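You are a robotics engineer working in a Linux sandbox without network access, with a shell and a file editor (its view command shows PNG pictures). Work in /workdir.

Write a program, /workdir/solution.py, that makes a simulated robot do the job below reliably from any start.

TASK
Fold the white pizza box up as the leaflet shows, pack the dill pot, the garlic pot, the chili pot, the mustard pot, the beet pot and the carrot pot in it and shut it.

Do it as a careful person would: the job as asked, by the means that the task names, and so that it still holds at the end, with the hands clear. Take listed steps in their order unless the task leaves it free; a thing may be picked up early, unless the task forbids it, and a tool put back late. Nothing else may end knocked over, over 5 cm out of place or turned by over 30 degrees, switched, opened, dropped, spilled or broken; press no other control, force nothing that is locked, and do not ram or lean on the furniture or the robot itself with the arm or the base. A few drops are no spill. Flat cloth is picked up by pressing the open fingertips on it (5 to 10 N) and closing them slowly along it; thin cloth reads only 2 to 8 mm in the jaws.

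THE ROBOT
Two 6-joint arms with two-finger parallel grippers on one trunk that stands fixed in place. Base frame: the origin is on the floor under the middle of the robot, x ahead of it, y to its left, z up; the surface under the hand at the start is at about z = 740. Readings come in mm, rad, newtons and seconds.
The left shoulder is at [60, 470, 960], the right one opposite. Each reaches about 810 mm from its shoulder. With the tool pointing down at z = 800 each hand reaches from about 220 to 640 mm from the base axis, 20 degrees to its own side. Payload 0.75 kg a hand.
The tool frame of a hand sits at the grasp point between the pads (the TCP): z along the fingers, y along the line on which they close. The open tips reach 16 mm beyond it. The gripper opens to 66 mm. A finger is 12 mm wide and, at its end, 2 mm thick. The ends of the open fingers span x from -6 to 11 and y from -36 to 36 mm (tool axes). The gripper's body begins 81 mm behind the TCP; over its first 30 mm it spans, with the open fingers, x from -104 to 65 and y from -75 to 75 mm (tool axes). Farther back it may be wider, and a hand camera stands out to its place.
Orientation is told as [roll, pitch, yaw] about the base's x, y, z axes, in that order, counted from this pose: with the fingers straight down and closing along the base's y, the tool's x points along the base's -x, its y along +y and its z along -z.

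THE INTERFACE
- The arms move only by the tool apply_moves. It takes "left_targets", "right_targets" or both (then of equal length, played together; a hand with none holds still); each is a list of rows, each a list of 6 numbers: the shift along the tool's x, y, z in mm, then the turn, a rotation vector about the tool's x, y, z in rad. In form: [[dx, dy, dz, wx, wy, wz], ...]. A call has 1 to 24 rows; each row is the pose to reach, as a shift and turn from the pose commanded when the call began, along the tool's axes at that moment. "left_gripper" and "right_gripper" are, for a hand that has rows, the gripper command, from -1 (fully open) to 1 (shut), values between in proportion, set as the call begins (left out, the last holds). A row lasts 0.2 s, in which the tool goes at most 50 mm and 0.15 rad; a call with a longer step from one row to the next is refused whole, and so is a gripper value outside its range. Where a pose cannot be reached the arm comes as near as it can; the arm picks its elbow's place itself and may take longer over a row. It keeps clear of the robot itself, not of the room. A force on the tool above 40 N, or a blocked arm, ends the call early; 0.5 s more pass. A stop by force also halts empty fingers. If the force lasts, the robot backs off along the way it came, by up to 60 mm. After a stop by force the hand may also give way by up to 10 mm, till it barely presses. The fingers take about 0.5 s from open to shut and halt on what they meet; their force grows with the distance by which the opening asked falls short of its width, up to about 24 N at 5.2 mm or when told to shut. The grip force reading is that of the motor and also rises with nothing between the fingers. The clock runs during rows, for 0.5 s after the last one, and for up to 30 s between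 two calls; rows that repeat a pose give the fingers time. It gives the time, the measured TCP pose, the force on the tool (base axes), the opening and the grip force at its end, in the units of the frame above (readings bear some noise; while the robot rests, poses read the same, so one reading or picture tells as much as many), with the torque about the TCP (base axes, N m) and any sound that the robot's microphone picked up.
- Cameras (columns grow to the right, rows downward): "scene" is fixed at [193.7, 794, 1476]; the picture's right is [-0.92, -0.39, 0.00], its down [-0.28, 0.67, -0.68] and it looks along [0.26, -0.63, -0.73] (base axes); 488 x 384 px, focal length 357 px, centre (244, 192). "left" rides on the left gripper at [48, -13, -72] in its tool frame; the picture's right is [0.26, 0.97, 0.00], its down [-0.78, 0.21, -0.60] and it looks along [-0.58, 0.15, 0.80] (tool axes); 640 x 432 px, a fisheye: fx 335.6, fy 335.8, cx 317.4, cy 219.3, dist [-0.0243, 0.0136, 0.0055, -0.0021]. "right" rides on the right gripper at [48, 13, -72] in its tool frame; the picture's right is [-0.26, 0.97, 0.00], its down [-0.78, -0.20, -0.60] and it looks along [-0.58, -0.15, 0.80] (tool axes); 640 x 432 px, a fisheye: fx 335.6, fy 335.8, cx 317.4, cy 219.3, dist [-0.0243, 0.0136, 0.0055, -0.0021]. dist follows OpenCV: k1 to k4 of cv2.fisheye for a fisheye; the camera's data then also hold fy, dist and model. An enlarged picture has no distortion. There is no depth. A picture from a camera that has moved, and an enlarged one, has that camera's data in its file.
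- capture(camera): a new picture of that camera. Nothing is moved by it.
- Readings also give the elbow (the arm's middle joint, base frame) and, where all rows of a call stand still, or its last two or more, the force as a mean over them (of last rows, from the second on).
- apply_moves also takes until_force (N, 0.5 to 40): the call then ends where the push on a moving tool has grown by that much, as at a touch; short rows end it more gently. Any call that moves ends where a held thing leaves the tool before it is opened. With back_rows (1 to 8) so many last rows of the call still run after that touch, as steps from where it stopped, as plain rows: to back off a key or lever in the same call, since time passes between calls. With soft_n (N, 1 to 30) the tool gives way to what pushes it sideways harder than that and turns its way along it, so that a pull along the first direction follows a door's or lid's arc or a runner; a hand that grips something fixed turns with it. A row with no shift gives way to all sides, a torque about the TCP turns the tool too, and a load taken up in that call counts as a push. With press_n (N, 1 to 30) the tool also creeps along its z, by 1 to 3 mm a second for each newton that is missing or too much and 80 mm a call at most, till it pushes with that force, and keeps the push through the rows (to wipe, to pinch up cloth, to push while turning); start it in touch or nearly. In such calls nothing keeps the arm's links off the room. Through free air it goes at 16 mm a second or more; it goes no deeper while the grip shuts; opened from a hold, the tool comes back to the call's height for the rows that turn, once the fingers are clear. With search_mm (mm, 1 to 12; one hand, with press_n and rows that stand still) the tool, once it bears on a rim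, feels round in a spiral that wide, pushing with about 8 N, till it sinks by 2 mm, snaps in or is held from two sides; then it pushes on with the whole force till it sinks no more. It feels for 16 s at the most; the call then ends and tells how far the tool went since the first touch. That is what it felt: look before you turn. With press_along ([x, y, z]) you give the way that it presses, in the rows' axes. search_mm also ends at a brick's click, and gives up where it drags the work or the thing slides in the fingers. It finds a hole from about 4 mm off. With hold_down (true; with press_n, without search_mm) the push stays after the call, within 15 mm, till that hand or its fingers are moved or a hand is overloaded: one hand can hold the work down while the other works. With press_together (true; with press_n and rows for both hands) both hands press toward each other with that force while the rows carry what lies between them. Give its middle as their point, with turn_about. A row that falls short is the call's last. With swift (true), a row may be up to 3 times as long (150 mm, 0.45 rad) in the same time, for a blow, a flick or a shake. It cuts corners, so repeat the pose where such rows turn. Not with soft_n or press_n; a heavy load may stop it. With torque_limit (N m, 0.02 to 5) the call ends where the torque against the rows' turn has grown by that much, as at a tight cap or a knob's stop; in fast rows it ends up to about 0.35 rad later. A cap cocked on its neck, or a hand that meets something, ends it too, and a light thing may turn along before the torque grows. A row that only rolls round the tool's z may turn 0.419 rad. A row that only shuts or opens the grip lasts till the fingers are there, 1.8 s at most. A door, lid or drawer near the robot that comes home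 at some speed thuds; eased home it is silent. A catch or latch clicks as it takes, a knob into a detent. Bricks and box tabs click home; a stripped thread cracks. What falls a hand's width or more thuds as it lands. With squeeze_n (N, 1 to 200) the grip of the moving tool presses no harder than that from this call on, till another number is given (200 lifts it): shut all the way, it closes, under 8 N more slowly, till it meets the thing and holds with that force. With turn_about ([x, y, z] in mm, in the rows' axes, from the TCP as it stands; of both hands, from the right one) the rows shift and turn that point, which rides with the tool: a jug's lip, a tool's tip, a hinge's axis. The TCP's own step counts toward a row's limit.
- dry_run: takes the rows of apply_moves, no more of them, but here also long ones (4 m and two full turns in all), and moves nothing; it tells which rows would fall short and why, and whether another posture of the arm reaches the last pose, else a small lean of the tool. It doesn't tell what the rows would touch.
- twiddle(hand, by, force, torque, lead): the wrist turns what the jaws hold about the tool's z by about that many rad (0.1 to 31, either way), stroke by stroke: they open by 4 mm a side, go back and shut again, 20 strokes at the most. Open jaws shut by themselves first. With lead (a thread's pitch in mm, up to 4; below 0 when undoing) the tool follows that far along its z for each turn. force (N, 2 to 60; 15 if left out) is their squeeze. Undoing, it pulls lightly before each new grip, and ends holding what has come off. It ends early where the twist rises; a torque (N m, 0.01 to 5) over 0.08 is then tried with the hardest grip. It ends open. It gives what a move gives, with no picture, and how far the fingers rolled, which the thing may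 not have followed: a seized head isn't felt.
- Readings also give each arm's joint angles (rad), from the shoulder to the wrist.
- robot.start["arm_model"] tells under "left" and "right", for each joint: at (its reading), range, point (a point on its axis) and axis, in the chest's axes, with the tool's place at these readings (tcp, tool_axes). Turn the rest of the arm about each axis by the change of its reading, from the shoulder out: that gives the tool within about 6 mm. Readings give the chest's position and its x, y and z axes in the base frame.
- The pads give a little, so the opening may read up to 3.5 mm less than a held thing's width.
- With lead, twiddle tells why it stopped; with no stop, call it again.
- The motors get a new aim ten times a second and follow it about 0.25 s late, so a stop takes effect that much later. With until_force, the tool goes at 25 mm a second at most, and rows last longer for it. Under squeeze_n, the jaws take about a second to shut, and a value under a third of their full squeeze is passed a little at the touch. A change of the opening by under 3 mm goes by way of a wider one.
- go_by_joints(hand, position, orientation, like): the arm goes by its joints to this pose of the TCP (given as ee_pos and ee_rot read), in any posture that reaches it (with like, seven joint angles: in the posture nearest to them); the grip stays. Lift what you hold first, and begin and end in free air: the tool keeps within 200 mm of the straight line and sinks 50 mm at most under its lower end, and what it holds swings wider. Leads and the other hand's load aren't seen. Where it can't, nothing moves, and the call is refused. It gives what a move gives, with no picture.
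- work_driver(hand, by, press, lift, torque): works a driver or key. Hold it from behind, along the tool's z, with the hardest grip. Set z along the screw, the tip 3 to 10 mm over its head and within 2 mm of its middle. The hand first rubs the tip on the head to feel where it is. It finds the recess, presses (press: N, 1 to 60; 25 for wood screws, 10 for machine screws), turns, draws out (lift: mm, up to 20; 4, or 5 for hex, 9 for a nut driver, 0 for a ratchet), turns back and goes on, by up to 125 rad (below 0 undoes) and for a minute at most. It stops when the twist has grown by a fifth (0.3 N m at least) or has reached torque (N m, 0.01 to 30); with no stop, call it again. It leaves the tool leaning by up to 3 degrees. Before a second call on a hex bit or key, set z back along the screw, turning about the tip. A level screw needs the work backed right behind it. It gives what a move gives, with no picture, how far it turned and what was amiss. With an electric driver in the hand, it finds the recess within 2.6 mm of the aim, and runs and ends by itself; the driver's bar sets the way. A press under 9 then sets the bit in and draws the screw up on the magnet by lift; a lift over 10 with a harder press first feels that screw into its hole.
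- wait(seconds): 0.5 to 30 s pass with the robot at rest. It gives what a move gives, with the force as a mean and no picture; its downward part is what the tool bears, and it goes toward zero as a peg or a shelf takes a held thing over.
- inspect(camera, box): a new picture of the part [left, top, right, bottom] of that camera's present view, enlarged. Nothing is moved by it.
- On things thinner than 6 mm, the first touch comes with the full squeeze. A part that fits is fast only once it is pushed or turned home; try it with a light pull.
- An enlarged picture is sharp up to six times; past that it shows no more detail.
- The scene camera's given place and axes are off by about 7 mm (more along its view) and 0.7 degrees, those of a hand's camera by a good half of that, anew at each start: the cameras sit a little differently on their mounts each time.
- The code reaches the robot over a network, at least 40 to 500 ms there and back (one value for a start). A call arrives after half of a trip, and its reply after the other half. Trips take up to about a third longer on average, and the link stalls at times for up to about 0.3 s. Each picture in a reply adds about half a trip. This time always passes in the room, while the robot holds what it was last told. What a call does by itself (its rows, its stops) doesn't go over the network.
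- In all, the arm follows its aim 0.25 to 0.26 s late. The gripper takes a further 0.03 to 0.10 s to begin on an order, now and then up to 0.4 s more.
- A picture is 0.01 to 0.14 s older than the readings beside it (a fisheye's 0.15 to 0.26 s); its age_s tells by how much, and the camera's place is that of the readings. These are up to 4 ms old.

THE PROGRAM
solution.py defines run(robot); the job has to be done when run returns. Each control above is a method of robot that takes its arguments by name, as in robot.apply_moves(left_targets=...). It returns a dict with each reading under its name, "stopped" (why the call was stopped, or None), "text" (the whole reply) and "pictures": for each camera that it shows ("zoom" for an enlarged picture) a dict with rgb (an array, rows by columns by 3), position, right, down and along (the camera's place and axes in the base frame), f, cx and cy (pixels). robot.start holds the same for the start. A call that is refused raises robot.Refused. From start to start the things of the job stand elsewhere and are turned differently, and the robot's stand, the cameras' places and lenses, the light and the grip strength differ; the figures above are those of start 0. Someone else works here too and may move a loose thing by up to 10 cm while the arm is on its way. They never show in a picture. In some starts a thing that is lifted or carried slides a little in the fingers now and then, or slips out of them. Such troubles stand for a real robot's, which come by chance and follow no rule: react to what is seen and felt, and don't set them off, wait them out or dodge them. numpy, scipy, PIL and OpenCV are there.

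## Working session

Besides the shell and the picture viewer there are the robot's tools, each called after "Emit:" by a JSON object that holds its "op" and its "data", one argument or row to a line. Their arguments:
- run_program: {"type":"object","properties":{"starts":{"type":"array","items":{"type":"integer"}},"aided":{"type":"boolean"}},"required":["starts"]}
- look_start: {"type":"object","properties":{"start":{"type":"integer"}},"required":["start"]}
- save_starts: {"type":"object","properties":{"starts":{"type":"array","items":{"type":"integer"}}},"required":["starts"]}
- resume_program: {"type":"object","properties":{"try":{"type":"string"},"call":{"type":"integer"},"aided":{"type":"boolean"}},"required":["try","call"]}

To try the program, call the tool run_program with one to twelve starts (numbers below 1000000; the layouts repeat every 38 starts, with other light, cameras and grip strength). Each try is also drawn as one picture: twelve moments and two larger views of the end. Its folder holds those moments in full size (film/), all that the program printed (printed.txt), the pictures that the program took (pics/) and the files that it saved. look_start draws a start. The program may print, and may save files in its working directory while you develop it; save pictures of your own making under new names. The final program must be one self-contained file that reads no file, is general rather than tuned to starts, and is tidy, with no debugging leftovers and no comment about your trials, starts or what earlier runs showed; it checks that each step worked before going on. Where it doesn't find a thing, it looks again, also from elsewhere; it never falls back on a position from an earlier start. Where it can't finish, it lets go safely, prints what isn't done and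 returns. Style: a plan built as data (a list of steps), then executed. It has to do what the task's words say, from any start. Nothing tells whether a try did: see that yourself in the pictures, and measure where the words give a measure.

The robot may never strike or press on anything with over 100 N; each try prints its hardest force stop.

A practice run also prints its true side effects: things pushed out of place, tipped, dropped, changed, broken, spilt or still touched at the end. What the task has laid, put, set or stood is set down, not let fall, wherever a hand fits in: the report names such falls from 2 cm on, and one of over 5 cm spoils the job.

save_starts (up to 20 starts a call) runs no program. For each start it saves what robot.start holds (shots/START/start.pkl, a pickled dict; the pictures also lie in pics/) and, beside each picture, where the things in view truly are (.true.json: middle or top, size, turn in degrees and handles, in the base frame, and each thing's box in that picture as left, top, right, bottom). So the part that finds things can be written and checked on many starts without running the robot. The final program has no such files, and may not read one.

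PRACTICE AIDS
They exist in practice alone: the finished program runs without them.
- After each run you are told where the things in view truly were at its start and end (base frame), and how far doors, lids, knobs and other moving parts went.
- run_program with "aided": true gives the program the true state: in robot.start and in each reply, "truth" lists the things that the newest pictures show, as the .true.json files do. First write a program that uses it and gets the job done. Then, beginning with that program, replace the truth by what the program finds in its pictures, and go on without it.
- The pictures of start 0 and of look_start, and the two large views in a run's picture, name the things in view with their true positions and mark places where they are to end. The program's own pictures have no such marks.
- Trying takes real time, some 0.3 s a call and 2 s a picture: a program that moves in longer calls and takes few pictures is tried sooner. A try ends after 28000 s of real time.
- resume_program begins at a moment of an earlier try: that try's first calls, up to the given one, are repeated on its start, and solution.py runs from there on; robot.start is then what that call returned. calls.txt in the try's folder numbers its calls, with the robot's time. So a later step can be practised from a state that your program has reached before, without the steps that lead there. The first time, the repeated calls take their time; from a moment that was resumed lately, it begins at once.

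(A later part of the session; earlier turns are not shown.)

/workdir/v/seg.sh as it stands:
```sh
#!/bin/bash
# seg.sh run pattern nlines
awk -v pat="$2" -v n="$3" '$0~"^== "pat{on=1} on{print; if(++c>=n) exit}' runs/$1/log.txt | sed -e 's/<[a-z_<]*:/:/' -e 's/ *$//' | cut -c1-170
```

```bash
cd /workdir; cat src/7_plan.py src/6_pots.py src/2_box.py
```

```text
# ---------------------------------------------------------------------------------------------------------- the plan

def locate_blank(bot):
    """Find the blank, and calibrate the left hand on it."""
    bot.box = None
    found = find_blank(Picture(bot.robot.capture(camera='scene')['pictures']['scene']))
    for y, heading in ((220, 0), (120, -60), (350, 40)):
        found = found or find_blank(bot.view(bot.left, vec(430, y, TABLE), heading, 400))
    if not found:
        return False
    bot.box = found
    box, arm, views = bot.box, bot.left, []
    for y, turn, tilt, height in ((40, 0, 15, 230), (150, 80, 20, 170), (-30, 150, 10, 150), (60, -70, 25, 150),
                                  (-20, -140, 5, 190)):
        target = box.at(0, y)
        ahead = bearing(target - SHOULDER['left'])
        R = tool(ahead + turn, -tilt)
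        sight = R @ CAMERA_AXES[:, 2]
        for back in range(0, 260, 20):
            p = target + sight * height / sight[2] - R @ CAMERA_AT - back * level(ahead)
            p[0] = np.clip(p[0], 260, box.centre[0] + 40)
            if room('left', p, R) > .6:
                arm.swing(p, R, width=66)
                views.append(arm.picture())
                break
    arm.calibrate(views, box, True)
    return True


def measure_room(bot):
    """See how far the table is bare beyond the lid."""
    end = max(bot.box.at(0, 353)[1], 480)
    bot.free_to = free_run(bot.view(bot.left, vec(430, end + 30, TABLE), 90, 330), bot.box)
    return bot.free_to > 440


def calibrate_right(bot):
    """Calibrate the right hand on the same blank, so that both hands agree."""
    box, arm, views = bot.box, bot.right, []
    bot.left.park()
    at, axes = MOUNT['right']
    for y, turn, elevation, roll, distance in ((-60, 0, 45, 0, 280), (-90, 35, 40, -30, 260), (-40, -25, 55, 40, 260),
                                               (-100, 10, 35, -60, 250), (-80, -10, 40, 60, 240)):
        target = box.at(0, y)
        for k in range(12):
            side, rise = bearing(SHOULDER['right'] - target) + turn * (1 - k / 14), max(25, elevation - 2.5 * k)
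            sight, across = -cos(rise) * level(side) - sin(rise) * UP, level(side - 90)
            R = np.c_[across, np.cross(sight, across), sight] @ rot_z(roll) @ rot_x(-10) @ axes.T
            p = target - sight * (distance + 15 * k) - R @ at
            if room('right', p, R) > .7 and p[2] > TABLE + 90:
                arm.swing(p, R, width=66)
                views.append(arm.picture())
                break
    arm.calibrate(views, box, False)
    return True


# A step's action returns whether it worked. `moves` names the hinges that a failed try may have left anywhere.
Step = namedtuple('Step', 'text action moves arguments tries', defaults=((), (), 3))
PLAN = [
    Step('find the blank', locate_blank),
    Step('measure the room on the table', measure_room),
    Step('calibrate the right hand', calibrate_right),
    Step('move pots out of the way', clear_way, tries=5),
    Step('fold up one side wall', raise_side, tuple(SIDES), tries=4),
    Step('fold up the other side wall', raise_side, tuple(SIDES), tries=4),
    Step('fold in the right front ear', fold_ear, ('right front ear',), ('right', 'front')),
    Step('fold in the left front ear', fold_ear, ('left front ear',), ('left', 'front')),
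    Step('fold in the right back ear', fold_ear, ('right back ear',), ('right', 'back')),
    Step('fold in the left back ear', fold_ear, ('left back ear',), ('left', 'back')),
    Step('crease the inner wall', raise_flap, FRONT[1:], ('inner wall',)),
    Step('fold up the front wall', raise_front, FRONT),
    Step('roll the inner wall over until its tabs click', roll_front, FRONT, tries=4),
    Step('fold up the right lid wing', raise_flap, ('right lid wing',), ('right lid wing',)),
    Step('fold up the left lid wing', raise_flap, ('left lid wing',), ('left lid wing',)),
    Step('fold up the lid flap', raise_flap, ('lid flap',), ('lid flap',)),
    Step('fold up the back wall and the lid', raise_lid, COVER),
    Step('pack the six pots', pack_pots, tries=8),
    Step('shut the lid', shut_lid, COVER, tries=4),
]


def let_go(bot):
    """Open the hands and draw them clear of the work."""
    for arm in (bot.right, bot.left):
        try:
            p, R = arm.pose()
            if p[2] < TABLE + 240:
                width = min(66, arm.opening() + 20)
                if room(arm.side, p + 3 * UP, R) > .1:
                    arm.go(*[(p + 3 * UP, R)] * 3, width=width, squeeze_n=200)
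                else:
                    arm.jaws(width, squeeze_n=200)
                away = [p + 3 * UP - 50 * R[:, 2], p + 40 * UP - 25 * R[:, 2], p + 60 * UP]
                with suppress(Trouble):
                    arm.go((max(away, key=lambda at: min(room(arm.side, at, R), .3)), R), step=12)
                    arm.rise(110)
            arm.park()
        except (Trouble, bot.robot.Refused) as trouble:
            print(f'The {arm.side} hand is not clear: {trouble}')


def attempt(bot, step):
    """Do a step; after a failure let go, look at the box afresh and try again."""
    for bot.retries in range(step.tries):
        try:
            if bot.retries and bot.free_to:
                bot.look((0, 40), step.moves, 0, 370)
            if step.action(bot, *step.arguments):
                return True
            print(f'Not yet done: {step.text}')
        except (Trouble, bot.robot.Refused) as trouble:
            print(f'Trouble ({step.text}): {trouble}')
        let_go(bot)
    return False


def run(robot):
    bot = Bot(robot)
    for k, step in enumerate(PLAN):
        if not attempt(bot, step):
            print('Not done: ' + '; '.join(rest.text for rest in PLAN[k:]))
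            return
    let_go(bot)
    print('The box is folded, packed and shut.')

# -------------------------------------------------------------------------------------------------------------- pots

PLACES_IN_BOX = [(x, y) for y in (37, -33) for x in (52, 0, -52)]


def in_box(box, p):
    return box.angle['front wall'] > 80 and abs(box.local(p)[:2]).max() < 75


def see_pots(bot, pic):
    seen = find_pots(pic, bot.box)
    bot.pots.update(seen)
    return seen


def survey_pots(bot):
    """Look over the table in front of the box until all six pots are found."""
    bot.left.park()
    bot.pots = {name: p for name, p in bot.pots.items() if in_box(bot.box, p)}
    views = []
    for k, (x, y, heading) in enumerate(((400, -50, 40), (350, -300, 110), (450, -150, -20), (350, -150, 100),
                                         (300, 0, 40), (560, -230, 0), (300, -200, 0))):
        if k > 2 and len(bot.pots) == len(POTS):
            break
        views.append(bot.view(bot.right, vec(x, y, TABLE), heading, 360))
        see_pots(bot, views[-1])
    if len(bot.pots) < len(POTS):
        bot.right.park()
        for at, heading in product(((0, 0), (150, -100), (0, 250)), (0, -90)):
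            if len(bot.pots) < len(POTS):
                bot.left.rise(250)
                see_pots(bot, bot.view(bot.left, bot.box.at(*at), heading, 380))
        bot.left.park()
    if len(bot.pots) < len(POTS):
        raise Trouble('not found: the ' + ', the '.join(name for name in POTS if name not in bot.pots))
    known = np.r_[list(bot.pots.values()), bot.box.balls(PANELS)[:, :3]]
    spots, bot.things = bare_spots(views, known), find_things(views, known)
    bot.bare_spots = spots[spots[:, 0] > min(370, *(p[0] for p in bot.pots.values()))]  # well clear of the table's edge


def obstacles(bot, name):
    """What the fingers must keep clear of when they hold this pot, as circles (x, y, radius)."""
    box = bot.box
    out = [(*p[:2], POT_RADIUS) for other, p in bot.pots.items() if other != name]
    if box.angle['front wall'] > 80:
        for u, m in product(np.linspace(-88, 88, 17), (1, -1)):
            out += [(*box.at(m * 87, u)[:2], 9), (*box.at(u, m * 88)[:2], 9)]
    return np.array(out)


def best_grasp(bot, name, side, at, tilt, spin, headings=None):
    """The best pose for holding this pot at `at`, or None. After a failed try the hand may come nearer to things."""
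    if headings is None:
        ahead = bearing(at - SHOULDER[side])
        headings = ahead + (np.arange(-180, 180, 15) if tilt == 0 else np.arange(-60, 61, 15))
    circles, options = obstacles(bot, name), [(-.2 - bot.retries, None)]
    for heading in headings:
        R = tool(heading, tilt, spin)
        p = at + 10 * UP - R @ TIP
        free = min(room(side, p, R), room(side, p + 62 * UP, R) + .3)
        if free > .3:
            fingers = np.array([at - 15 * np.tan(np.radians(tilt)) * level(heading) + s * 30 * R[:, 1] for s in (1, -1)])
            clear = (norm(fingers[:, None, :2] - circles[:, :2]) - circles[:, 2]).min() - 8
            if clear > 1:
                crowded = max(0, 24 - gap(bot.things, balls(side, p, R, 60)))
                merit = min(free, 1) + min(clear, 16) / 8 - abs(inverse(side, p, R)[5]) / 6 - crowded / 6
                options.append((merit, (p, R)))
    return max(options, key=lambda option: option[0])[1]


def plan_carry(bot, name, goals, arms, tilts=(0, 10, 20, 28, 36, 44), headings=None):
    """An arm, its tilt and spin, and the first of the goals to which it can take the pot; or None."""
    for tilt, arm in product(tilts, arms):
        for spin in (0, 180)[:1 + (tilt > 0)]:
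            if best_grasp(bot, name, arm.side, bot.pots[name], tilt, spin):
                for goal in goals:
                    put = best_grasp(bot, name, arm.side, goal, tilt, spin, headings)
                    if put:
                        return arm, tilt, spin, goal, put
    return None


def carry(bot, name, arm, tilt, spin, goal, put):
    """Pick a pot up and set it down at the goal."""
    (bot.left if arm is bot.right else bot.right).park()
    for _ in range(4):
        expected = bot.pots[name]
        take = best_grasp(bot, name, arm.side, expected, tilt, spin)
        if take is None:
            raise Trouble(f'the {name} has moved out of reach')
        p, R = take
        arm.rise(80)
        arm.swing(p + 80 * UP, R, width=60, squeeze_n=200)
        if name not in see_pots(bot, arm.picture()):
            del bot.pots[name]
            raise Trouble(f'the {name} is no longer there')
        if norm(bot.pots[name] - expected) < 14:
            break
    else:
        raise Trouble(f'the {name} does not stay put')
    p = p + bot.pots[name] - expected
    arm.to((p + 32 * UP, R), step=20, within=2.5, tries=2)
    arm.to((p, R), step=12, within=4, tries=2)
    arm.jaws(0, 5)
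    if not 35 < arm.opening() < 46:
        raise Trouble(f'the {name} is not in the fingers')
    higher = (arm.pose()[0] - p) * UP
    p, put = p + higher, (put[0] + higher, put[1])
    lift = (62 if in_box(bot.box, goal) or in_box(bot.box, expected) else 44) * UP
    try:
        arm.to((p + lift, R), step=15, within=5, tries=2)
        if arm.opening() > 35:
            arm.swing(put[0] + lift, put[1])
        if arm.opening() < 35:
            raise Trouble(f'the {name} slipped out')
    except Trouble:
        del bot.pots[name]
        if arm.opening() > 35:
            arm.swing(p + lift, R)
            arm.go((p, R), step=8)
        raise
    arm.to((put[0] + 8 * UP, put[1]), step=12, within=2, tries=2)
    arm.go((put[0] - UP, put[1]), step=3)
    arm.jaws(54)
    arm.rise(85)
    bot.pots[name] = goal


def free_spots(bot, name, card, distance):
    """Bare spots on the table, away from the other pots and at this distance from the card; less after a failed try."""
    spots, closer = bot.bare_spots + (bot.box.centre[2] - TABLE) * UP, min(3 * bot.retries, 9)
    others = np.array([p for other, p in bot.pots.items() if other != name])
    return spots[(distance_to(card, spots) > distance - closer) & (distance_to(others, spots) > 62 - closer)]


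def clear_way(bot):
    """Move the pots that stand where the blank is going to be folded."""
    box = bot.box
    goal, yaw = work_pose(bot)
    bot.clear_from = max(bot.clear_from, goal[1])
    poses = [Box(box.centre + u * (goal - box.centre), box.yaw + u * (yaw - box.yaw)) for u in np.linspace(0, 1, 8)]
    poses += [Box(goal + (drift, -14, 0), yaw) for drift in (-14, 0)]
    swept = np.concatenate([pose.balls(PANELS) for pose in poses])

    def nearer_than(distance):
        return [name for name, p in bot.pots.items() if distance_to(swept, p[None])[0] < POT_RADIUS + distance]

    survey_pots(bot)
    for _ in range(2 * len(POTS)):
        for name in sorted(nearer_than(21), key=lambda n: bot.pots[n][1]):
            spots = free_spots(bot, name, swept, POT_RADIUS + 32)
            plan = plan_carry(bot, name, sorted(spots, key=lambda p: norm(p - SHOULDER['left'])), (bot.right, bot.left))
            if plan:
                carry(bot, name, *plan)
                break
        else:
            break
    bot.right.park()
    return not nearer_than(8 - 4 * bot.retries)


def pack_one(bot):
    """Put one more pot into the box, or else bring one to where the left hand reaches it."""
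    box = bot.box
    todo = sorted((n for n, p in bot.pots.items() if not in_box(box, p)), key=lambda n: norm(bot.pots[n] - SHOULDER['left']))
    packed = [p for p in bot.pots.values() if in_box(box, p)]
    places = [box.at(x, y, 3) for x, y in PLACES_IN_BOX + list(product(range(-58, 59, 6), range(-36, 41, 6)))]
    places = [p for p in places if all(norm(p - other) > 2 * POT_RADIUS + 4 for other in packed)]
    for name in todo:
        plan = plan_carry(bot, name, places[:12], (bot.left,), (0, 10), box.yaw + vec(0, 180))
        if plan:
            carry(bot, name, *plan)
            see_pots(bot, bot.look(height=260))
            return
    for name in todo:
        spots = free_spots(bot, name, box.bent(COVER, (0, 0)).balls(PANELS), 63)
        spots = [p for p in sorted(spots, key=lambda p: norm(p - SHOULDER['right'])) if norm((p - SHOULDER['left'])[:2]) < 578]
        plan = plan_carry(bot, name, spots, (bot.right, bot.left))
        if plan:
            carry(bot, name, *plan)
            return
    raise Trouble('no pot can be brought to the box')


def pack_pots(bot):
    settle_box(bot, 300, 165)
    survey_pots(bot)
    for _ in range(3 * len(POTS)):
        if all(in_box(bot.box, p) for p in bot.pots.values()):
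            break
        pack_one(bot)
    bot.right.park()
    seen = {}
    for heading in (0, 90, -90):
        if len(seen) < len(POTS):
            seen.update({n: p for n, p in see_pots(bot, bot.look(heading=heading, height=260)).items() if in_box(bot.box, p)})
    return len(seen) == len(POTS)


# ----------------------------------------------------------------------------------------------------------- the box

# A panel hangs on its parent by a hinge through `hinge`; `facing` points across it. All is given for the flat blank.
Panel = namedtuple('Panel', 'parent hinge facing corners')
CARD = 3.0


def both_halves(*corners):
    return list(corners) + [(-x, y) for x, y in corners[::-1]]


def blank_panels():
    panels = {
        'base': Panel(None, (0, 0), 0, both_halves((86.5, -91.7), (86.5, 91.6))),
        'front wall': Panel('base', (0, -91.7), -90, both_halves((87.7, -139.6), (87.7, -91.7))),
        'wall top': Panel('front wall', (0, -139.6), -90, both_halves((85.5, -146.4), (85.5, -139.6))),
        'inner wall': Panel('wall top', (0, -146.4), -90, both_halves((80.7, -191.5), (83.6, -146.4))),
        'back wall': Panel('base', (0, 91.6), 90, both_halves((86, 91.6), (86, 140.1))),
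        'lid': Panel('back wall', (0, 140.1), 90, both_halves((82.3, 140.1), (82.3, 310.4))),
        'lid flap': Panel('lid', (0, 310.4), 90, both_halves((78.2, 310.4), (65.5, 353.3)))}
    for side, m in (('left', -1), ('right', 1)):
        for name, parent, hinge, facing, corners in (
                ('side', 'base', (86.5, 0), 90 - 90 * m, ((86.5, -88.2), (134.35, -88.2), (134.35, 88.2), (86.5, 88.2))),
                ('front ear', f'{side} side', (110, -88.2), -90,
                 ((89, -147.3), (122.5, -147.3), (132.45, -127), (132.45, -88.2), (89, -88.2))),
                ('back ear', f'{side} side', (110, 88.2), 90,
                 ((89, 88.2), (132.45, 88.2), (132.45, 124), (122.5, 144.4), (89, 144.4))),
                ('lid wing', 'lid', (82.3, 240), 90 - 90 * m,
                 ((82.3, 146.3), (90, 148), (98, 153.2), (106, 162), (114, 174.3), (121.8, 190), (121.8, 291.3),
                  (82.3, 306.5)))):
            panels[f'{side} {name}'] = Panel(parent, (m * hinge[0], hinge[1]), facing, [(m * x, y) for x, y in corners[::m]])
    return panels


PANELS = blank_panels()
HINGES = tuple(PANELS)[1:]
SIDES = {'left side': -1, 'right side': 1}
FRONT = ('front wall', 'wall top', 'inner wall')
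COVER = ('back wall', 'lid')


def inside(corners, xy):
    """How far points lie within a convex polygon whose corners run anticlockwise."""
    corners = np.array(corners)
    along = np.roll(corners, -1, 0) - corners
    inward = along[:, ::-1] * [-1, 1] / norm(along)[:, None]
    return (xy @ inward.T - (corners * inward).sum(1)).min(-1)


def spread_over(corners, step, margin=0):
    """Points spread over a panel of the flat blank."""
    low, high = np.min(corners, 0) + margin, np.max(corners, 0) - margin
    xy = np.array(list(product(*(np.linspace(a, b, int(abs(b - a) / step) + 2) for a, b in zip(low, high)))))
    xy = xy[inside(corners, xy) > margin - .1]
    return np.c_[xy, np.full(len(xy), CARD / 2)]


CLOUD = {name: spread_over(panel.corners, 17) for name, panel in PANELS.items()}


class Box:
    """The box's pose on the table and the angles of its hinges."""

    def __init__(self, centre, yaw, angle=()):
        self.centre, self.yaw = centre, yaw
        self.angle = dict.fromkeys(HINGES, 0.0) | dict(angle)

    def bent(self, names, angles):
        """The same box with other angles at some hinges."""
        return Box(self.centre, self.yaw, self.angle | dict(zip(names, angles)))

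    def axes(self):
        return rot_z(self.yaw)

    def at(self, x, y, z=0):
        return self.centre + self.axes() @ vec(x, y, z)

    def local(self, p):
        return (p - self.centre) @ self.axes()

    def total(self, *names):
        return sum(self.angle[name] for name in names)

    def frames(self):
        """For each panel, the turn and shift that take it from the flat blank to its place."""
        frames = {'base': (self.axes(), self.centre)}
        for name in HINGES:
            parent, hinge, facing, _ = PANELS[name]
            R, p = frames[parent]
            turn, hinge = rot(level(facing - 90) * np.radians(self.angle[name])), vec(*hinge, CARD / 2)
            frames[name] = R @ turn, p + R @ (hinge - turn @ hinge)
        return frames

    def balls(self, names=HINGES):
        """Panels as small spheres (x, y, z, radius)."""
        frames = self.frames()
        points = np.concatenate([CLOUD[name] @ frames[name][0].T + frames[name][1] for name in names])
        return np.c_[points, np.full(len(points), 3)]


def blank_slabs():
    """The panels, tabs and slots as convex slabs: their panels, their bounding planes and points along their rims."""
    slabs = [(name, panel.corners, True) for name, panel in PANELS.items()]
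    for (name, x0, x1, y0, y1), m in product((('inner wall', 32, 63.5, -194.5, -190), ('base', 29.3, 65.8, -86.4, -82)),
                                             (1, -1)):
        slabs.append((name, [(m * x, y) for x, y in ((x0, y0), (x1, y0), (x1, y1), (x0, y1))[::m]], name != 'base'))
    planes, rims = [], []
    for k, (name, corners, white) in enumerate(slabs):
        joined = [panel.corners for other, panel in PANELS.items() if name == panel.parent or other == PANELS[name].parent]
        own = [(*UP, CARD + .1 * (not white), white), (*-UP, 0, white)]
        corners = np.c_[corners, np.zeros(len(corners))]
        for a, b in zip(corners, np.roll(corners, -1, 0)):
            outward, n = np.cross(b - a, UP) / norm(b - a), int(norm(b - a) / 7) + 1
            own.append((*outward, outward @ a, any(inside(other, ((a + b) / 2 + outward)[:2]) > 0 for other in joined)))
            rims += [(k, *(a + (b - a) * (i + .5) / n + z * UP), *outward) for i in range(n) for z in (0, CARD)]
        planes.append((own + own)[:10])
    return [slab[0] for slab in slabs], np.array(planes), np.array(rims)


def hangs_on(name, hinge):
    return name == hinge or name != 'base' and hangs_on(PANELS[name].parent, hinge)


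# A plane is (normal, offset, whether white); a rim point is (slab, point, outward direction).
SLABS, PLANES, RIMS = blank_slabs()
CARRIED = np.array([[hangs_on(name, hinge) for hinge in HINGES] for name in SLABS])
```

```bash
cd /workdir; sed -n 1484,1636p runs/060_start69/log.txt | sed -e 's/<[a-z_<]*:/:/' -e 's/ *$//' | cut -c1-190 | grep -v "^[0-9]* \(swing\|jaws\|rise\)"; sed -n 1925,1944p runs/060_start69/log.txt | grep POTS; ls runs/060_start69/pics | sort -n | tail -60 | grep png
```

```text
== fold up the lid flap 1448 t=2280 real 1734
1451 TRACK 1 1.40 ok lf [374.2 106.8] -9.7 fw=89 wt=82 iw=98 ls=89 lfe=90 lbe=85 llw=92 rs=89 rfe=90 rbe=86 rlw=88 ERR [ 0.4 -1.4] -0.1 wt-8 iw+8 0.4s
site ('lid flap',) 1 0 3.43
1453 to: A -13 -1 8 B 46 -0 5 ph -3 w 60/0 F -0 -1 1 | 1 | 1 0 0
1454 to: A -14 1 7 B 46 1 4 ph -3 w 60/0 F -0 -1 1 | 1 | 1 0 0
1455 to: A -13 1 7 B 47 1 5 ph -2 w 60/0 F -1 1 -2 | 1 | 1 0 0
1456 to: A -12 0 8 B 47 0 5 ph -2 w 60/0 F -0 1 -0 | 1 | 1 0 0
1457 plant: A -12 -2 4 B 47 -2 1 ph -2 w 60/0 F -0 4 3 | 1 | 1 0 0
1458 press: A -12 -2 3 B 48 -2 0 ph -2 w 60/0 F -0 4 9 | 1 | 1 0 0
1459 press: A -11 -3 3 B 44 -3 1 ph -3 w 55/10 F 1 5 13 | 1 | 2 1 0
1460 stroke: A -9 -2 3 B 43 -3 1 ph -2 w 52/6 F 4 -4 17 | 1 | 2 1 0
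1461 press: A -9 -3 3 B 42 -3 1 ph -2 w 52/16 F 8 -4 16 | 1 | 2 1 0
1462 press: A -11 -1 3 B 40 -0 6 ph 4 w 51/15 F 6 -5 18 | 9 | -0 3 1
1463 press: A -12 -0 3 B 37 0 15 ph 14 w 50/16 F 6 -3 28 | 23 | -2 2 1
1464 press: A -7 0 4 B 33 0 22 ph 24 w 44/11 F 9 1 20 | 33 | -2 2 1
1465 press: A -2 0 4 B 29 0 25 ph 34 w 38/10 F 9 2 23 | 39 | -4 3 1
1466 press: A -1 -0 5 B 25 0 30 ph 44 w 36/12 F 8 6 26 | 48 | -4 3 1
1467 wait: A -2 -1 5 B 24 -1 30 ph 44 w 36/12 F 8 6 28 | 48 | -5 3 1
1468 press: A -2 -0 5 B 24 -0 30 ph 45 w 36/12 F 1 7 19 | 48 | -5 3 1
1469 press: A -2 -0 5 B 45 -1 50 ph 44 w 65/0 F -3 -3 6 | 25 | -5 3 1
1470 press: A -11 -0 5 B 35 -0 50 ph 44 w 65/0 F 4 1 5 | 25 | -13 2 1
1471 leave: A -2 0 57 B 64 -0 57 ph 0 w 66/0 F -0 -1 -2 | 25 | -16 3 1
1475 TRACK 1 1.51 ok lf [374.4  90.1] -8.7 fw=90 wt=82 iw=98 lf=24 ls=89 lfe=90 lbe=85 llw=92 rs=89 rfe=90 rbe=87 rlw=86 ERR [ 0.2 -0.6] 0.1 wt-8 iw+8 0.3s
1477 to: A -13 0 8 B 45 0 6 ph -3 w 58/0 F -1 -1 2 | 25 | 1 0 -0
1478 plant: A -13 -2 4 B 45 -1 1 ph -3 w 58/0 F 1 3 2 | 25 | 1 0 -0
1479 press: A -13 -3 3 B 45 -3 1 ph -2 w 58/0 F -0 1 6 | 25 | 1 0 -0
1480 press: A -12 -3 3 B 37 -3 1 ph -2 w 49/7 F -0 5 12 | 25 | 1 0 -0
1481 stroke: A -10 -3 3 B 37 -3 1 ph -3 w 47/1 F 5 -1 14 | 25 | 1 0 -0
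1482 press: A -8 -3 3 B 32 -3 1 ph -2 w 40/10 F 6 -1 14 | 27 | -3 0 0
1483 press: A -6 -3 3 B 28 -3 5 ph 4 w 35/12 F 7 -0 21 | 34 | -6 -0 0
1484 press: A -4 -3 3 B 27 -3 11 ph 14 w 32/14 F 7 3 29 | 44 | -6 -0 0
1485 press: A -4 -3 3 B 25 -3 16 ph 24 w 32/9 F 9 5 27 | 55 | -6 -0 0
1486 press: A -4 -3 4 B 22 -2 21 ph 34 w 31/8 F 8 5 26 | 66 | -6 -0 0
1487 press: A -5 -3 4 B 17 -3 26 ph 44 w 31/11 F 7 6 27 | 76 | -7 -1 -0
1488 wait: A -6 -3 4 B 17 -3 26 ph 44 w 31/11 F 8 6 26 | 77 | -7 -1 -0
1489 press: A -5 -3 5 B 16 -3 26 ph 45 w 30/11 F 1 5 15 | 77 | -7 -1 -0
1490 press: A -5 -3 5 B 28 -3 38 ph 45 w 48/0 F -1 -3 8 | 44 | -7 -1 -0
1491 press: A -5 -3 5 B 41 -3 50 ph 44 w 65/0 F -1 -4 6 | 44 | -7 -1 -0
1492 press: A 1 4 5 B 48 4 50 ph 44 w 65/0 F -4 -4 8 | 44 | -0 3 0
1493 leave: A 10 4 57 B 76 4 57 ph 0 w 66/0 F 0 -0 -2 | 44 | 1 8 1
1497 TRACK 1 1.34 ok lf [372.1  89.3] -8.1 fw=88 wt=82 iw=98 lf=41 ls=88 lfe=90 lbe=85 llw=92 rs=89 rfe=90 rbe=87 rlw=87 ERR [ 2.7 -1.9] -0.4 wt-8 iw+8 0.4s
1499 to: A -10 -0 9 B 42 0 8 ph -1 w 53/0 F 0 0 2 | 44 | 2 3 0
1500 to: A -10 0 6 B 43 0 5 ph -1 w 53/0 F -0 0 1 | 44 | 2 3 0
1501 to: A -10 -1 8 B 42 -1 7 ph -1 w 53/0 F -0 1 -2 | 44 | 2 3 0
1502 to: A -10 -0 7 B 43 -0 7 ph -1 w 53/0 F 0 -2 -2 | 44 | 2 3 0
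1503 plant: A -10 -1 3 B 42 -0 3 ph -1 w 53/0 F -0 -0 2 | 44 | 2 3 0
1504 press: A -10 -1 3 B 43 -0 2 ph -1 w 53/0 F 0 -1 16 | 44 | 2 3 0
1505 press: A -9 -1 3 B 37 -1 2 ph -0 w 46/0 F 1 -1 29 | 44 | 3 3 0
1506 press: A -9 -1 3 B 31 -1 3 ph 0 w 40/2 F 1 -0 27 | 47 | 3 3 0
1507 press: A -9 -1 3 B 30 -0 1 ph -2 w 39/1 F 0 -2 20 | 46 | 3 3 0
1508 press: A -8 -1 3 B 25 -1 1 ph -2 w 33/2 F 2 -3 24 | 54 | 3 3 0
1509 press: A -8 -1 3 B 19 -1 2 ph -2 w 27/2 F 1 -2 23 | 65 | 3 3 0
1510 press: A -8 -1 3 B 19 -1 7 ph 8 w 26/1 F 1 1 15 | 75 | 3 3 0
1511 press: A -6 -1 3 B 12 -1 6 ph 8 w 19/1 F 2 1 17 | 85 | 4 1 0
1512 press: A -6 -1 3 B 7 -1 5 ph 8 w 13/6 F 4 2 16 | 97 | 4 1 0
1513 press: A -2 -0 3 B 4 -0 4 ph 8 w 6/8 F 5 3 18 | 98 | 1 1 0
1514 press: A 1 -0 4 B 3 -0 4 ph 9 w 2/33 F 6 2 18 | 98 | 1 1 0
1515 press: A 0 -0 3 B 2 -0 4 ph 25 w 2/33 F 6 3 16 | 113 | -1 -0 0
1516 press: A -0 -0 4 B 1 -0 5 ph 42 w 2/33 F 4 1 18 | 125 | -1 1 0
1517 wait: A -1 -1 4 B 1 -1 5 ph 43 w 2/33 F 6 3 18 | 126 | -1 -0 0
1518 press: A -2 -1 4 B -0 -1 5 ph 5 w 2/34 F 4 -4 13 | 95 | -1 -1 -0
1519 press: A -14 -0 3 B 12 -0 5 ph 4 w 26/1 F -2 -3 11 | 73 | -7 3 0
1520 press: A -17 -1 3 B 33 -1 6 ph 4 w 50/1 F -3 -2 10 | 73 | -10 2 0
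1521 leave: A -9 0 6 B 40 0 9 ph 4 w 50/0 F 0 2 -2 | 73 | -9 3 0
1525 TRACK 1 1.12 ok lf [370.1  79.5] -8.1 fw=88 wt=82 iw=98 lf=70 ls=89 lfe=90 lbe=85 llw=92 rs=89 rfe=90 rbe=87 rlw=87 ERR [ 2.8 -0.7] -0.4 wt-8 iw+8 lf-4 0.4s
== fold up the back wall and the lid 1525 t=2398 real 1829
1528 to: l 284 91 27 w 44/0 F -0 -0 2
1530 move_box: l 299 140 27 w 2/33 F 2 -4 -2
1531 to: l 298 141 27 w 2/33 F 2 -2 -1
1536 TRACK 1 1.40 ok  [383.5 125.9] -10.2 fw=91 wt=82 iw=98 lf=70 ls=89 lfe=90 lbe=87 llw=92 rs=89 rfe=90 rbe=88 rlw=88 ERR [ 0.4 -0.1] -0.1 wt-7 iw+8 lf-4 0.1s
1539 TRACK 1 1.05 ok  [383.4 124.7] -10.2 fw=89 wt=82 iw=98 lf=70 ls=88 lfe=90 lbe=85 llw=92 rs=89 rfe=90 rbe=88 rlw=87 ERR [ 1.  -1.3] -0.1 wt-7 iw+8 0.1s
1543 to: r 341 102 15 w 0/24 F -0 -1 1
1544 to: r 344 106 18 w 0/24 F -1 -2 0
1545 to: r 343 102 14 w 0/24 F 1 4 -1
1546 to: r 342 102 16 w 0/24 F 1 1 -2
1547 __init__: r 345 108 11 w 0/24 F -2 -3 2
1548 press: r 346 108 10 w 0/24 F -3 -6 18
1549 press: r 346 108 10 w 0/24 F -1 -3 22
site ('back wall',) 1 0 3.40
1551 to: A 228 -2 19 B 260 -1 20 ph 1 w 32/5 F 11 -1 8 | -0 -0 28 93 88 89 89 88 88 89 | 4 -0 -0
1552 to: A 228 -2 16 B 260 -1 17 ph 1 w 32/8 F 17 -2 9 | -0 -0 24 93 88 89 89 88 88 89 | 4 -1 -0
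1553 to: A 230 -2 17 B 261 -1 18 ph 1 w 30/0 F 2 -1 2 | -0 -0 25 93 88 89 89 88 88 89 | 4 -1 -0  !! stopped in row 1 (left hand): the arm was blocked (hand on something outside);
1554 to: A 210 -3 18 B 240 -3 18 ph 0 w 30/0 F 0 -1 2 | -0 0 63 93 88 89 89 88 88 89 | 2 -0 0
1555 to: A 203 -1 16 B 233 -1 16 ph 0 w 30/0 F 0 -0 1 | -0 0 66 93 88 89 89 88 88 89 | -4 -0 0
1556 raise_lid: A 216 -1 16 B 218 -1 16 ph 0 w 2/33 F -1 2 7 | -0 0 90 93 88 89 89 88 88 89 | -4 -0 0
1557 raise_lid: A 102 1 200 B 103 1 201 ph 51 w 2/33 F 1 4 -2 | -0 13 80 93 88 89 89 88 88 89 | -3 -2 -0 1
1558 wait: A 102 -1 201 B 103 -0 202 ph 51 w 2/32 F 2 1 0 | -0 12 80 93 88 89 89 88 88 89 | -3 -2 -0 1
1559 raise_lid: A 186 -3 122 B 188 -3 123 ph 21 w 2/33 F -0 -4 -2 | -0 3 82 93 88 89 89 88 88 89 | -1 -4 -0 1
1561 raise_lid: A 131 -3 165 B 193 -3 189 ph 21 w 66/0 F -0 0 -2 | -0 -1 62 93 88 89 89 88 88 89 | -2 -3 0
1566 TRACK 1 0.95 no bw,l [385.3 123. ] -10.4 fw=90 wt=82 iw=98 bw=19 l=-3 lf=65 ls=88 lfe=90 lbe=87 llw=93 rs=89 rfe=90 rbe=89 rlw=89 ERR [-0.3  0.7] -0.3 wt-7 iw+8 bw+19 lf+4 1.2s
1569 TRACK 2 0.84 no bw,l [385.1 122.6] -10.4 fw=90 wt=82 iw=98 bw=17 l=-3 lf=63 ls=89 lfe=90 lbe=87 llw=93 rs=89 rfe=90 rbe=88 rlw=88 ERR [-0.3  0.3] -0.4 wt-7 iw+8 bw+18 2.8s
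1572 TRACK 3 0.93 ok bw,l [384.8 123. ] -10.5 fw=90 wt=82 iw=98 bw=17 l=-3 lf=63 ls=90 lfe=90 lbe=88 llw=93 rs=89 rfe=90 rbe=89 rlw=87 ERR [-0.6  0.6] -0.4 wt-7 iw+8 bw+18 3.0s
1575 to: A 152 1 58 B 214 1 35 ph -20 w 66/0 F -1 -0 2 | -0 -1 62 93 87 89 89 88 88 89 | -1 -1 0
1576 push_to: A 3 -0 208 B 65 0 186 ph -20 w 66/0 F 1 3 -1 | -0 10 62 93 87 89 89 88 88 89 | -13 -2 0
1577 push_to: A -135 1 188 B -73 1 166 ph -19 w 66/0 F 3 3 0 | 71 9 61 92 87 89 89 88 88 89 | -109 -3 -1
1578 wait: A -137 -1 188 B -75 -1 166 ph -20 w 66/0 F 2 1 0 | 72 9 61 92 87 89 89 88 88 89 | -110 -5 -1
1579 raise_lid: A 37 -1 196 B 99 -1 174 ph -20 w 66/0 F -1 -1 1 | 28 -1 61 92 87 89 89 87 88 89 | -111 -5 -1
1580 raise_lid: A 62 1 182 B 124 1 159 ph -20 w 66/0 F -0 -0 2 | 28 -1 61 92 87 89 89 87 88 89 | -111 -5 -1
1581 raise_lid: A 88 2 244 B 150 3 221 ph -20 w 66/0 F 1 -0 -1 | 28 -1 61 92 87 89 89 87 88 89 | -111 -5 -1
1582 leave: R -114 34 8 w 0/24 F -0 0 2 | 28 -1 61 92 87 89 89 87 88 89 | -111 -5 -1
1583 leave: R -132 34 101 w 0/24 F 4 -2 -2 | 28 -1 61 92 87 89 89 84 88 89 | -111 -5 -1
1590 TRACK 1 -0.14 no bw,l [394.8  62.8] -12.2 fw=90 wt=82 iw=98 bw=79 l=70 lf=63 ls=90 lfe=90 lbe=88 llw=93 rs=89 rfe=90 rbe=89 rlw=87 ERR [17.5 53.8] -0.4 wt-6 iw+7 bw+51 l+71 1.9s
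1593 TRACK 2 -0.78 no bw,l [385.2 102.6] -11.7 fw=90 wt=82 iw=98 bw=87 l=90 lf=63 ls=92 lfe=90 lbe=88 llw=93 rs=89 rfe=90 rbe=89 rlw=87 ERR [-0.9 90.9] 0.1 wt-6 iw+7 bw+59 l+91 1.7s
1596 TRACK 3 1.35 ok bw,l [364.9  16.3] -12.1 fw=90 wt=82 iw=98 bw=33 l=-8 lf=65 ls=91 lfe=90 lbe=87 llw=94 rs=87 rfe=90 rbe=89 rlw=86 ERR [-2.5  2.2] -0.3 wt-6 iw+7 bw+5 l-7 lf+4 5.5s
== pack the six pots 1596 t=2565 real 1968
1883 POTS carr[351. 134.]e0 beet[354. 203.]e1 chil[402. 128.]e1 garl[410. 198.]e1 dill[457. 192.]e2
1886 POTS beet[354. 204.]e1 chil[402. 129.]e1 garl[410. 198.]e1 dill[456. 192.]e1
1889 POTS carr[348. 135.]e3 beet[351. 204.]e3 chil[399. 129.]e2 garl[408. 199.]e2 dill[454. 193.]e1
1893 POTS carr[348. 132.]e3 beet[352. 201.]e2 chil[400. 126.]e3 garl[408. 196.]e2 must[452. 120.]e2 dill[454. 190.]e2
1942_left.png
1959_left.png
1962_left.png
1965_left.png
1969_left.png
1973_left.png
1976_left.png
2040_left.png
2043_left.png
2046_left.png
2074_left.png
2077_left.png
2080_left.png
2083_left.png
2086_left.png
2091_left.png
2094_left.png
2097_left.png
2100_left.png
2103_left.png
2107_left.png
2111_left.png
2114_left.png
2117_left.png
2121_left.png
2125_left.png
2128_left.png
2131_left.png
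2135_left.png
2138_left.png
```

```bash
cd /workdir; for s in 45 59; do echo "=== $s"; v/seg.sh 060_start$s "shut the lid" 60 | grep -A22 SABOTAGE | tail -19| cut -c1-130; done; echo == 75;  v/seg.sh 060_start75 "shut the lid" 90 | grep -A42 SABOTAGE | head -44 | tail -40| cut -c1-130
```

```text
=== 45
1779 push_through: A -197 -1 82 B -132 -1 96 ph 12 w 66/0 F 3 3 1 | 42 61 81 94 91 89 89 90 90 90 | -1 -0 -0
1780 push_through: A -187 1 83 B -134 1 98 ph 16 w 56/0 F 3 3 2 | 42 70 81 94 91 89 89 90 90 90 | -1 -0 -0
1781 push_through: A -175 1 83 B -135 1 99 ph 22 w 44/0 F 3 3 1 | 42 70 86 94 91 89 89 90 90 90 | -1 -0 -0
1782 push_through: A -171 3 75 B -137 3 98 ph 34 w 42/1 F 4 4 1 | 42 75 92 94 91 89 89 90 90 90 | -1 -0 -0
1783 push_through: A -172 2 65 B -138 2 89 ph 35 w 42/0 F 4 4 1 | 42 78 92 94 91 89 89 90 90 90 | -1 -0 -0
1784 push_through: A -174 1 58 B -140 2 83 ph 37 w 42/1 F 4 5 3 | 42 80 91 94 91 89 89 90 90 90 | -1 -0 -0
1785 push_through: A -182 0 76 B -140 1 83 ph 10 w 42/2 F -0 1 6 | 42 80 91 94 91 89 89 90 90 90 | -1 -0 -0
1786 push_through: A -184 1 91 B -140 1 83 ph -10 w 44/1 F 1 1 5 | 42 78 92 94 91 89 89 90 90 90 | -1 -1 -1
1787 leave: R -166 111 56 w 0/18 F -5 1 4 | 42 78 92 94 91 89 89 90 90 90 | -1 -1 -0
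1788 leave: R -197 126 129 w 0/17 F 4 -1 -2 | 42 78 91 94 91 89 89 90 90 89 | -2 -2 -1
1789 swing: R -565 -60 249 w 66/0 F 3 -2 0 | 42 79 91 94 91 89 89 90 90 89 | -2 -2 -1
1790 swing: R -624 68 268 w 66/0 F 1 -2 1 | 42 79 90 94 91 89 89 90 90 89 | -2 -2 -1
1791 shut_lid: A -184 -3 91 B -141 -3 83 ph -10 w 44/1 F 6 9 20 | 42 81 88 94 91 89 89 90 90 89 | -3 -4 -1
1792 push_through: A -199 -0 82 B -134 0 95 ph 12 w 66/0 F 3 3 0 | 42 76 81 94 91 89 89 90 90 89 | -0 -5 -1
1793 push_through: A -188 -0 83 B -134 -0 98 ph 16 w 56/0 F 3 4 0 | 42 75 81 94 91 89 89 90 90 89 | -0 -5 -1
1794 push_through: A -175 0 82 B -134 0 98 ph 22 w 44/0 F 3 4 1 | 42 75 81 94 91 89 89 90 90 89 | -0 -5 -1
1795 push_through: A -162 1 80 B -136 1 98 ph 34 w 32/0 F 3 4 2 | 42 77 91 94 91 89 89 90 90 89 | 5 -3 -0
1796 push_through: A -165 2 71 B -138 1 89 ph 35 w 32/0 F 4 4 1 | 42 80 91 94 91 89 89 90 90 89 | 5 -3 -0
1797 push_through: A -166 2 61 B -140 2 81 ph 37 w 32/1 F 2 4 2 | 42 82 91 94 91 89 89 90 90 89 | 6 -3 -1
=== 59
1724 push_through: A -195 -2 79 B -130 -1 93 ph 12 w 66/0 F 3 3 0 | 43 61 73 93 90 90 89 88 90 90 | -2 -0 0
1725 push_through: A -186 -0 80 B -132 -0 96 ph 16 w 56/0 F 4 4 1 | 43 70 73 93 90 90 89 88 90 90 | -2 -0 0
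1726 push_through: A -175 1 80 B -134 1 96 ph 22 w 44/1 F 3 4 -0 | 43 76 84 93 90 90 89 88 90 90 | -2 -0 0
1727 push_through: A -171 1 73 B -136 2 97 ph 34 w 42/0 F 3 4 1 | 43 77 95 93 90 90 89 88 90 90 | -2 -0 0
1728 push_through: A -172 2 65 B -138 1 88 ph 35 w 42/0 F 2 3 1 | 43 79 94 93 90 90 89 88 90 90 | -2 -0 0
1729 push_through: A -174 1 56 B -141 1 81 ph 37 w 42/1 F 3 5 2 | 43 82 92 93 90 90 89 88 90 90 | -2 -0 0
1730 push_through: A -180 0 73 B -139 0 80 ph 10 w 42/2 F -3 -2 5 | 43 82 92 93 90 90 89 88 90 90 | -2 -0 0
1731 push_through: A -182 0 88 B -138 0 80 ph -10 w 44/0 F 1 -0 5 | 43 82 92 93 90 90 89 88 90 90 | -2 -0 0
1732 leave: R -167 110 54 w 0/26 F -1 0 1 | 43 81 91 93 90 90 89 88 90 89 | -2 -1 0
1733 leave: R -199 128 127 w 0/25 F 3 -1 -2 | 43 82 91 93 90 90 89 88 90 89 | -4 1 1
1734 swing: R -371 -64 232 w 66/0 F 3 -3 -2 | 43 82 91 93 90 90 89 88 90 89 | -4 1 1
1735 swing: R -572 -59 245 w 66/0 F 2 -2 -0 | 43 82 91 93 90 90 89 88 90 89 | -4 1 1
1736 swing: R -625 60 267 w 66/0 F 2 -3 0 | 43 82 91 93 90 90 89 88 90 89 | -4 1 1
1737 shut_lid: A -183 0 77 B -139 -0 69 ph -10 w 44/0 F -0 0 3 | 43 86 91 93 90 90 89 88 90 89 | -4 1 1
1738 shut_lid: A -184 -0 60 B -141 -0 52 ph -10 w 44/0 F 1 -1 2 | 43 92 87 93 90 90 89 88 90 89 | -4 1 1
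1739 shut_lid: A -183 2 53 B -140 2 46 ph -10 w 44/0 F -0 -1 7 | 43 94 85 93 90 90 90 88 90 89 | -3 1 1
1740 wait: A -183 3 52 B -140 3 45 ph -10 w 44/0 F -0 -0 10 | 43 95 85 93 90 90 90 88 90 89 | -3 1 1
1741 shut_lid: A -183 2 56 B -139 2 49 ph -9 w 44/0 F 0 -0 -1 | 43 95 85 93 90 90 90 88 90 89 | -3 1 1
1742 shut_lid: A -184 4 56 B -140 4 49 ph -9 w 44/0 F -4 -3 -2 | 43 95 85 93 90 90 90 88 90 89 | -3 1 1
== 75
1859 push_through: A -196 -2 82 B -131 -2 96 ph 12 w 66/0 F 3 3 1 | 42 52 73 92 97 89 89 90 90 90 | -0 -1 0
1860 push_through: A -187 -1 83 B -133 -1 98 ph 16 w 56/0 F 2 3 1 | 42 69 73 92 97 89 89 90 90 90 | -0 -1 0
1861 push_through: A -175 -0 82 B -134 -0 98 ph 22 w 44/1 F 3 3 0 | 42 70 85 92 97 89 89 90 90 90 | -0 -1 0
1862 push_through: A -170 1 75 B -134 1 99 ph 34 w 42/0 F 2 3 0 | 42 76 90 92 97 89 89 90 90 90 | -0 -1 0
1863 push_through: A -172 1 65 B -137 1 90 ph 35 w 42/1 F 2 2 1 | 42 78 89 92 97 89 89 90 90 90 | -0 -1 0
1864 push_through: A -173 1 58 B -139 0 84 ph 37 w 42/1 F 5 5 4 | 42 80 88 92 97 89 89 90 90 90 | -0 -1 0
1865 push_through: A -181 -0 76 B -139 0 83 ph 10 w 43/2 F 0 -1 8 | 42 80 88 92 97 89 89 90 90 90 | -0 -1 0
1866 push_through: A -182 0 91 B -139 0 83 ph -10 w 44/0 F 1 1 8 | 42 80 88 92 97 89 89 90 90 90 | -0 -1 0
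1867 leave: R -167 113 53 w 0/22 F -0 -0 1 | 42 80 88 92 97 89 89 90 90 89 | -0 -1 0
1868 leave: R -200 130 125 w 0/21 F 3 -0 -2 | 42 80 85 92 97 89 89 90 90 89 | -1 -2 -0
1869 swing: R -369 -61 228 w 66/0 F 3 -1 -2 | 42 80 84 92 97 89 89 90 90 89 | -1 -2 -0
1870 swing: R -568 -58 242 w 66/0 F 3 -2 -1 | 42 80 84 92 97 89 89 90 90 89 | -1 -2 -0
1871 swing: R -623 56 265 w 66/0 F 2 -3 -0 | 42 80 84 92 97 89 89 90 90 89 | -1 -2 -0
1872 shut_lid: A -184 -2 91 B -140 -2 83 ph -11 w 44/1 F 5 8 24 | 42 81 84 92 97 89 89 90 90 89 | -1 -2 0
SABOTAGE
1873 push_through: A -198 0 82 B -133 1 96 ph 12 w 66/0 F 3 3 0 | 42 75 74 92 97 89 89 90 90 89 | 1 -1 1
1874 push_through: A -186 0 84 B -132 0 99 ph 16 w 56/0 F 3 3 1 | 42 75 74 92 97 89 89 90 90 89 | 1 -2 1
1875 push_through: A -175 0 83 B -134 1 99 ph 22 w 44/0 F 3 4 1 | 42 75 74 92 97 89 89 90 90 89 | 1 -2 1
1876 push_through: A -170 2 75 B -135 1 99 ph 34 w 42/0 F 3 4 1 | 42 76 86 92 97 89 89 90 90 89 | 2 -3 -0
1877 push_through: A -172 1 65 B -137 1 89 ph 35 w 42/0 F 1 2 1 | 42 79 86 92 97 89 89 90 90 89 | 2 -3 -0
1878 push_through: A -172 0 58 B -138 0 84 ph 37 w 42/1 F 5 5 4 | 42 80 86 92 97 89 89 90 90 89 | 2 -3 -0
1879 push_through: A -180 0 76 B -139 0 83 ph 10 w 42/1 F -1 -2 8 | 42 80 86 92 97 89 89 90 90 89 | 2 -3 -0
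1880 push_through: A -181 0 81 B -138 0 74 ph -10 w 44/0 F -2 -4 0 | 42 83 66 92 97 89 89 90 90 89 | 2 -1 1
1881 shut_lid: A -182 -0 77 B -139 0 69 ph -10 w 44/0 F -0 -1 2 | 42 84 62 92 97 89 89 90 90 89 | 2 -1 1
1882 shut_lid: A -185 -0 64 B -142 -0 56 ph -10 w 44/0 F 1 2 8 | 42 87 28 92 97 89 89 90 90 89 | 1 -1 1
1883 shut_lid: A -184 -0 61 B -141 -0 53 ph -10 w 44/0 F 0 0 14 | 42 89 3 92 97 89 89 90 90 89 | 1 -1 1
1884 wait: A -184 -0 59 B -141 -0 52 ph -10 w 44/0 F 2 -0 15 | 42 90 -13 92 97 89 89 90 90 89 | 1 -1 1
1885 shut_lid: A -185 -1 61 B -141 -1 54 ph -10 w 44/0 F 1 1 -2 | 42 89 7 92 97 89 89 90 90 89 | 1 -1 1
1886 shut_lid: A -184 0 63 B -140 1 56 ph -10 w 44/0 F -2 -4 -2 | 42 89 9 92 97 89 89 90 90 89 | 1 -1 1
1887 shut_lid: A -184 1 71 B -141 1 63 ph -10 w 44/0 F -0 -0 -2 | 42 86 9 92 97 89 89 90 90 89 | 1 -2 1
1888 shut_lid: A -183 -1 85 B -140 -1 77 ph -10 w 44/0 F 0 -1 -2 | 42 83 9 92 97 89 89 90 90 89 | 1 -2 1
1889 shut_lid: A -182 -1 115 B -139 -1 107 ph -10 w 44/0 F -0 -1 -3 | 42 74 12 92 97 89 89 90 90 89 | 1 -2 1
1890 shut_lid: A -182 -1 175 B -138 -0 168 ph -10 w 44/0 F 0 -1 -1 | 42 60 12 92 97 89 89 90 90 89 | 1 -2 1
1891 rise<look<_l2: A -180 -2 257 B -137 -1 251 ph -9 w 44/0 F 1 1 -0 | 42 54 12 92 97 89 89 90 90 89 | 1 -2 1
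1892 swing: A -70 45 282 B -13 78 282 ph 0 w 66/0 F -2 -4 1 | 51 54 12 92 97 89 89 89 90 89 | 1 -3 0
1893 jaws: A -69 45 282 B -12 78 282 ph 0 w 66/0 F -1 -3 1 | 51 54 12 92 97 89 89 89 90 89 | 1 -3 0
1894 TRACK 1 1.11 ok bw,l [412.6 197.4] -6.7 fw=98 wt=82 iw=98 bw=87 l=92 lf=88 ls=85 lfe=90 lbe=91 llw=92 rs=92 rfe=90 rbe=91 rlw
1894 POTS dill[364. 246.]e1 carr[409. 170.]e1 beet[415. 240.]e1 garl[459. 159.]e1 chil[469. 232.]e0
1895 swing: A -57 59 282 B 9 63 282 ph -0 w 66/0 F 1 3 -1 | 51 54 12 92 97 89 89 89 88 89 | 7 2 0
1896 jaws: A -57 59 282 B 9 63 282 ph -0 w 66/0 F 1 3 -2 | 51 54 12 92 97 89 89 89 88 89 | 7 2 0
```

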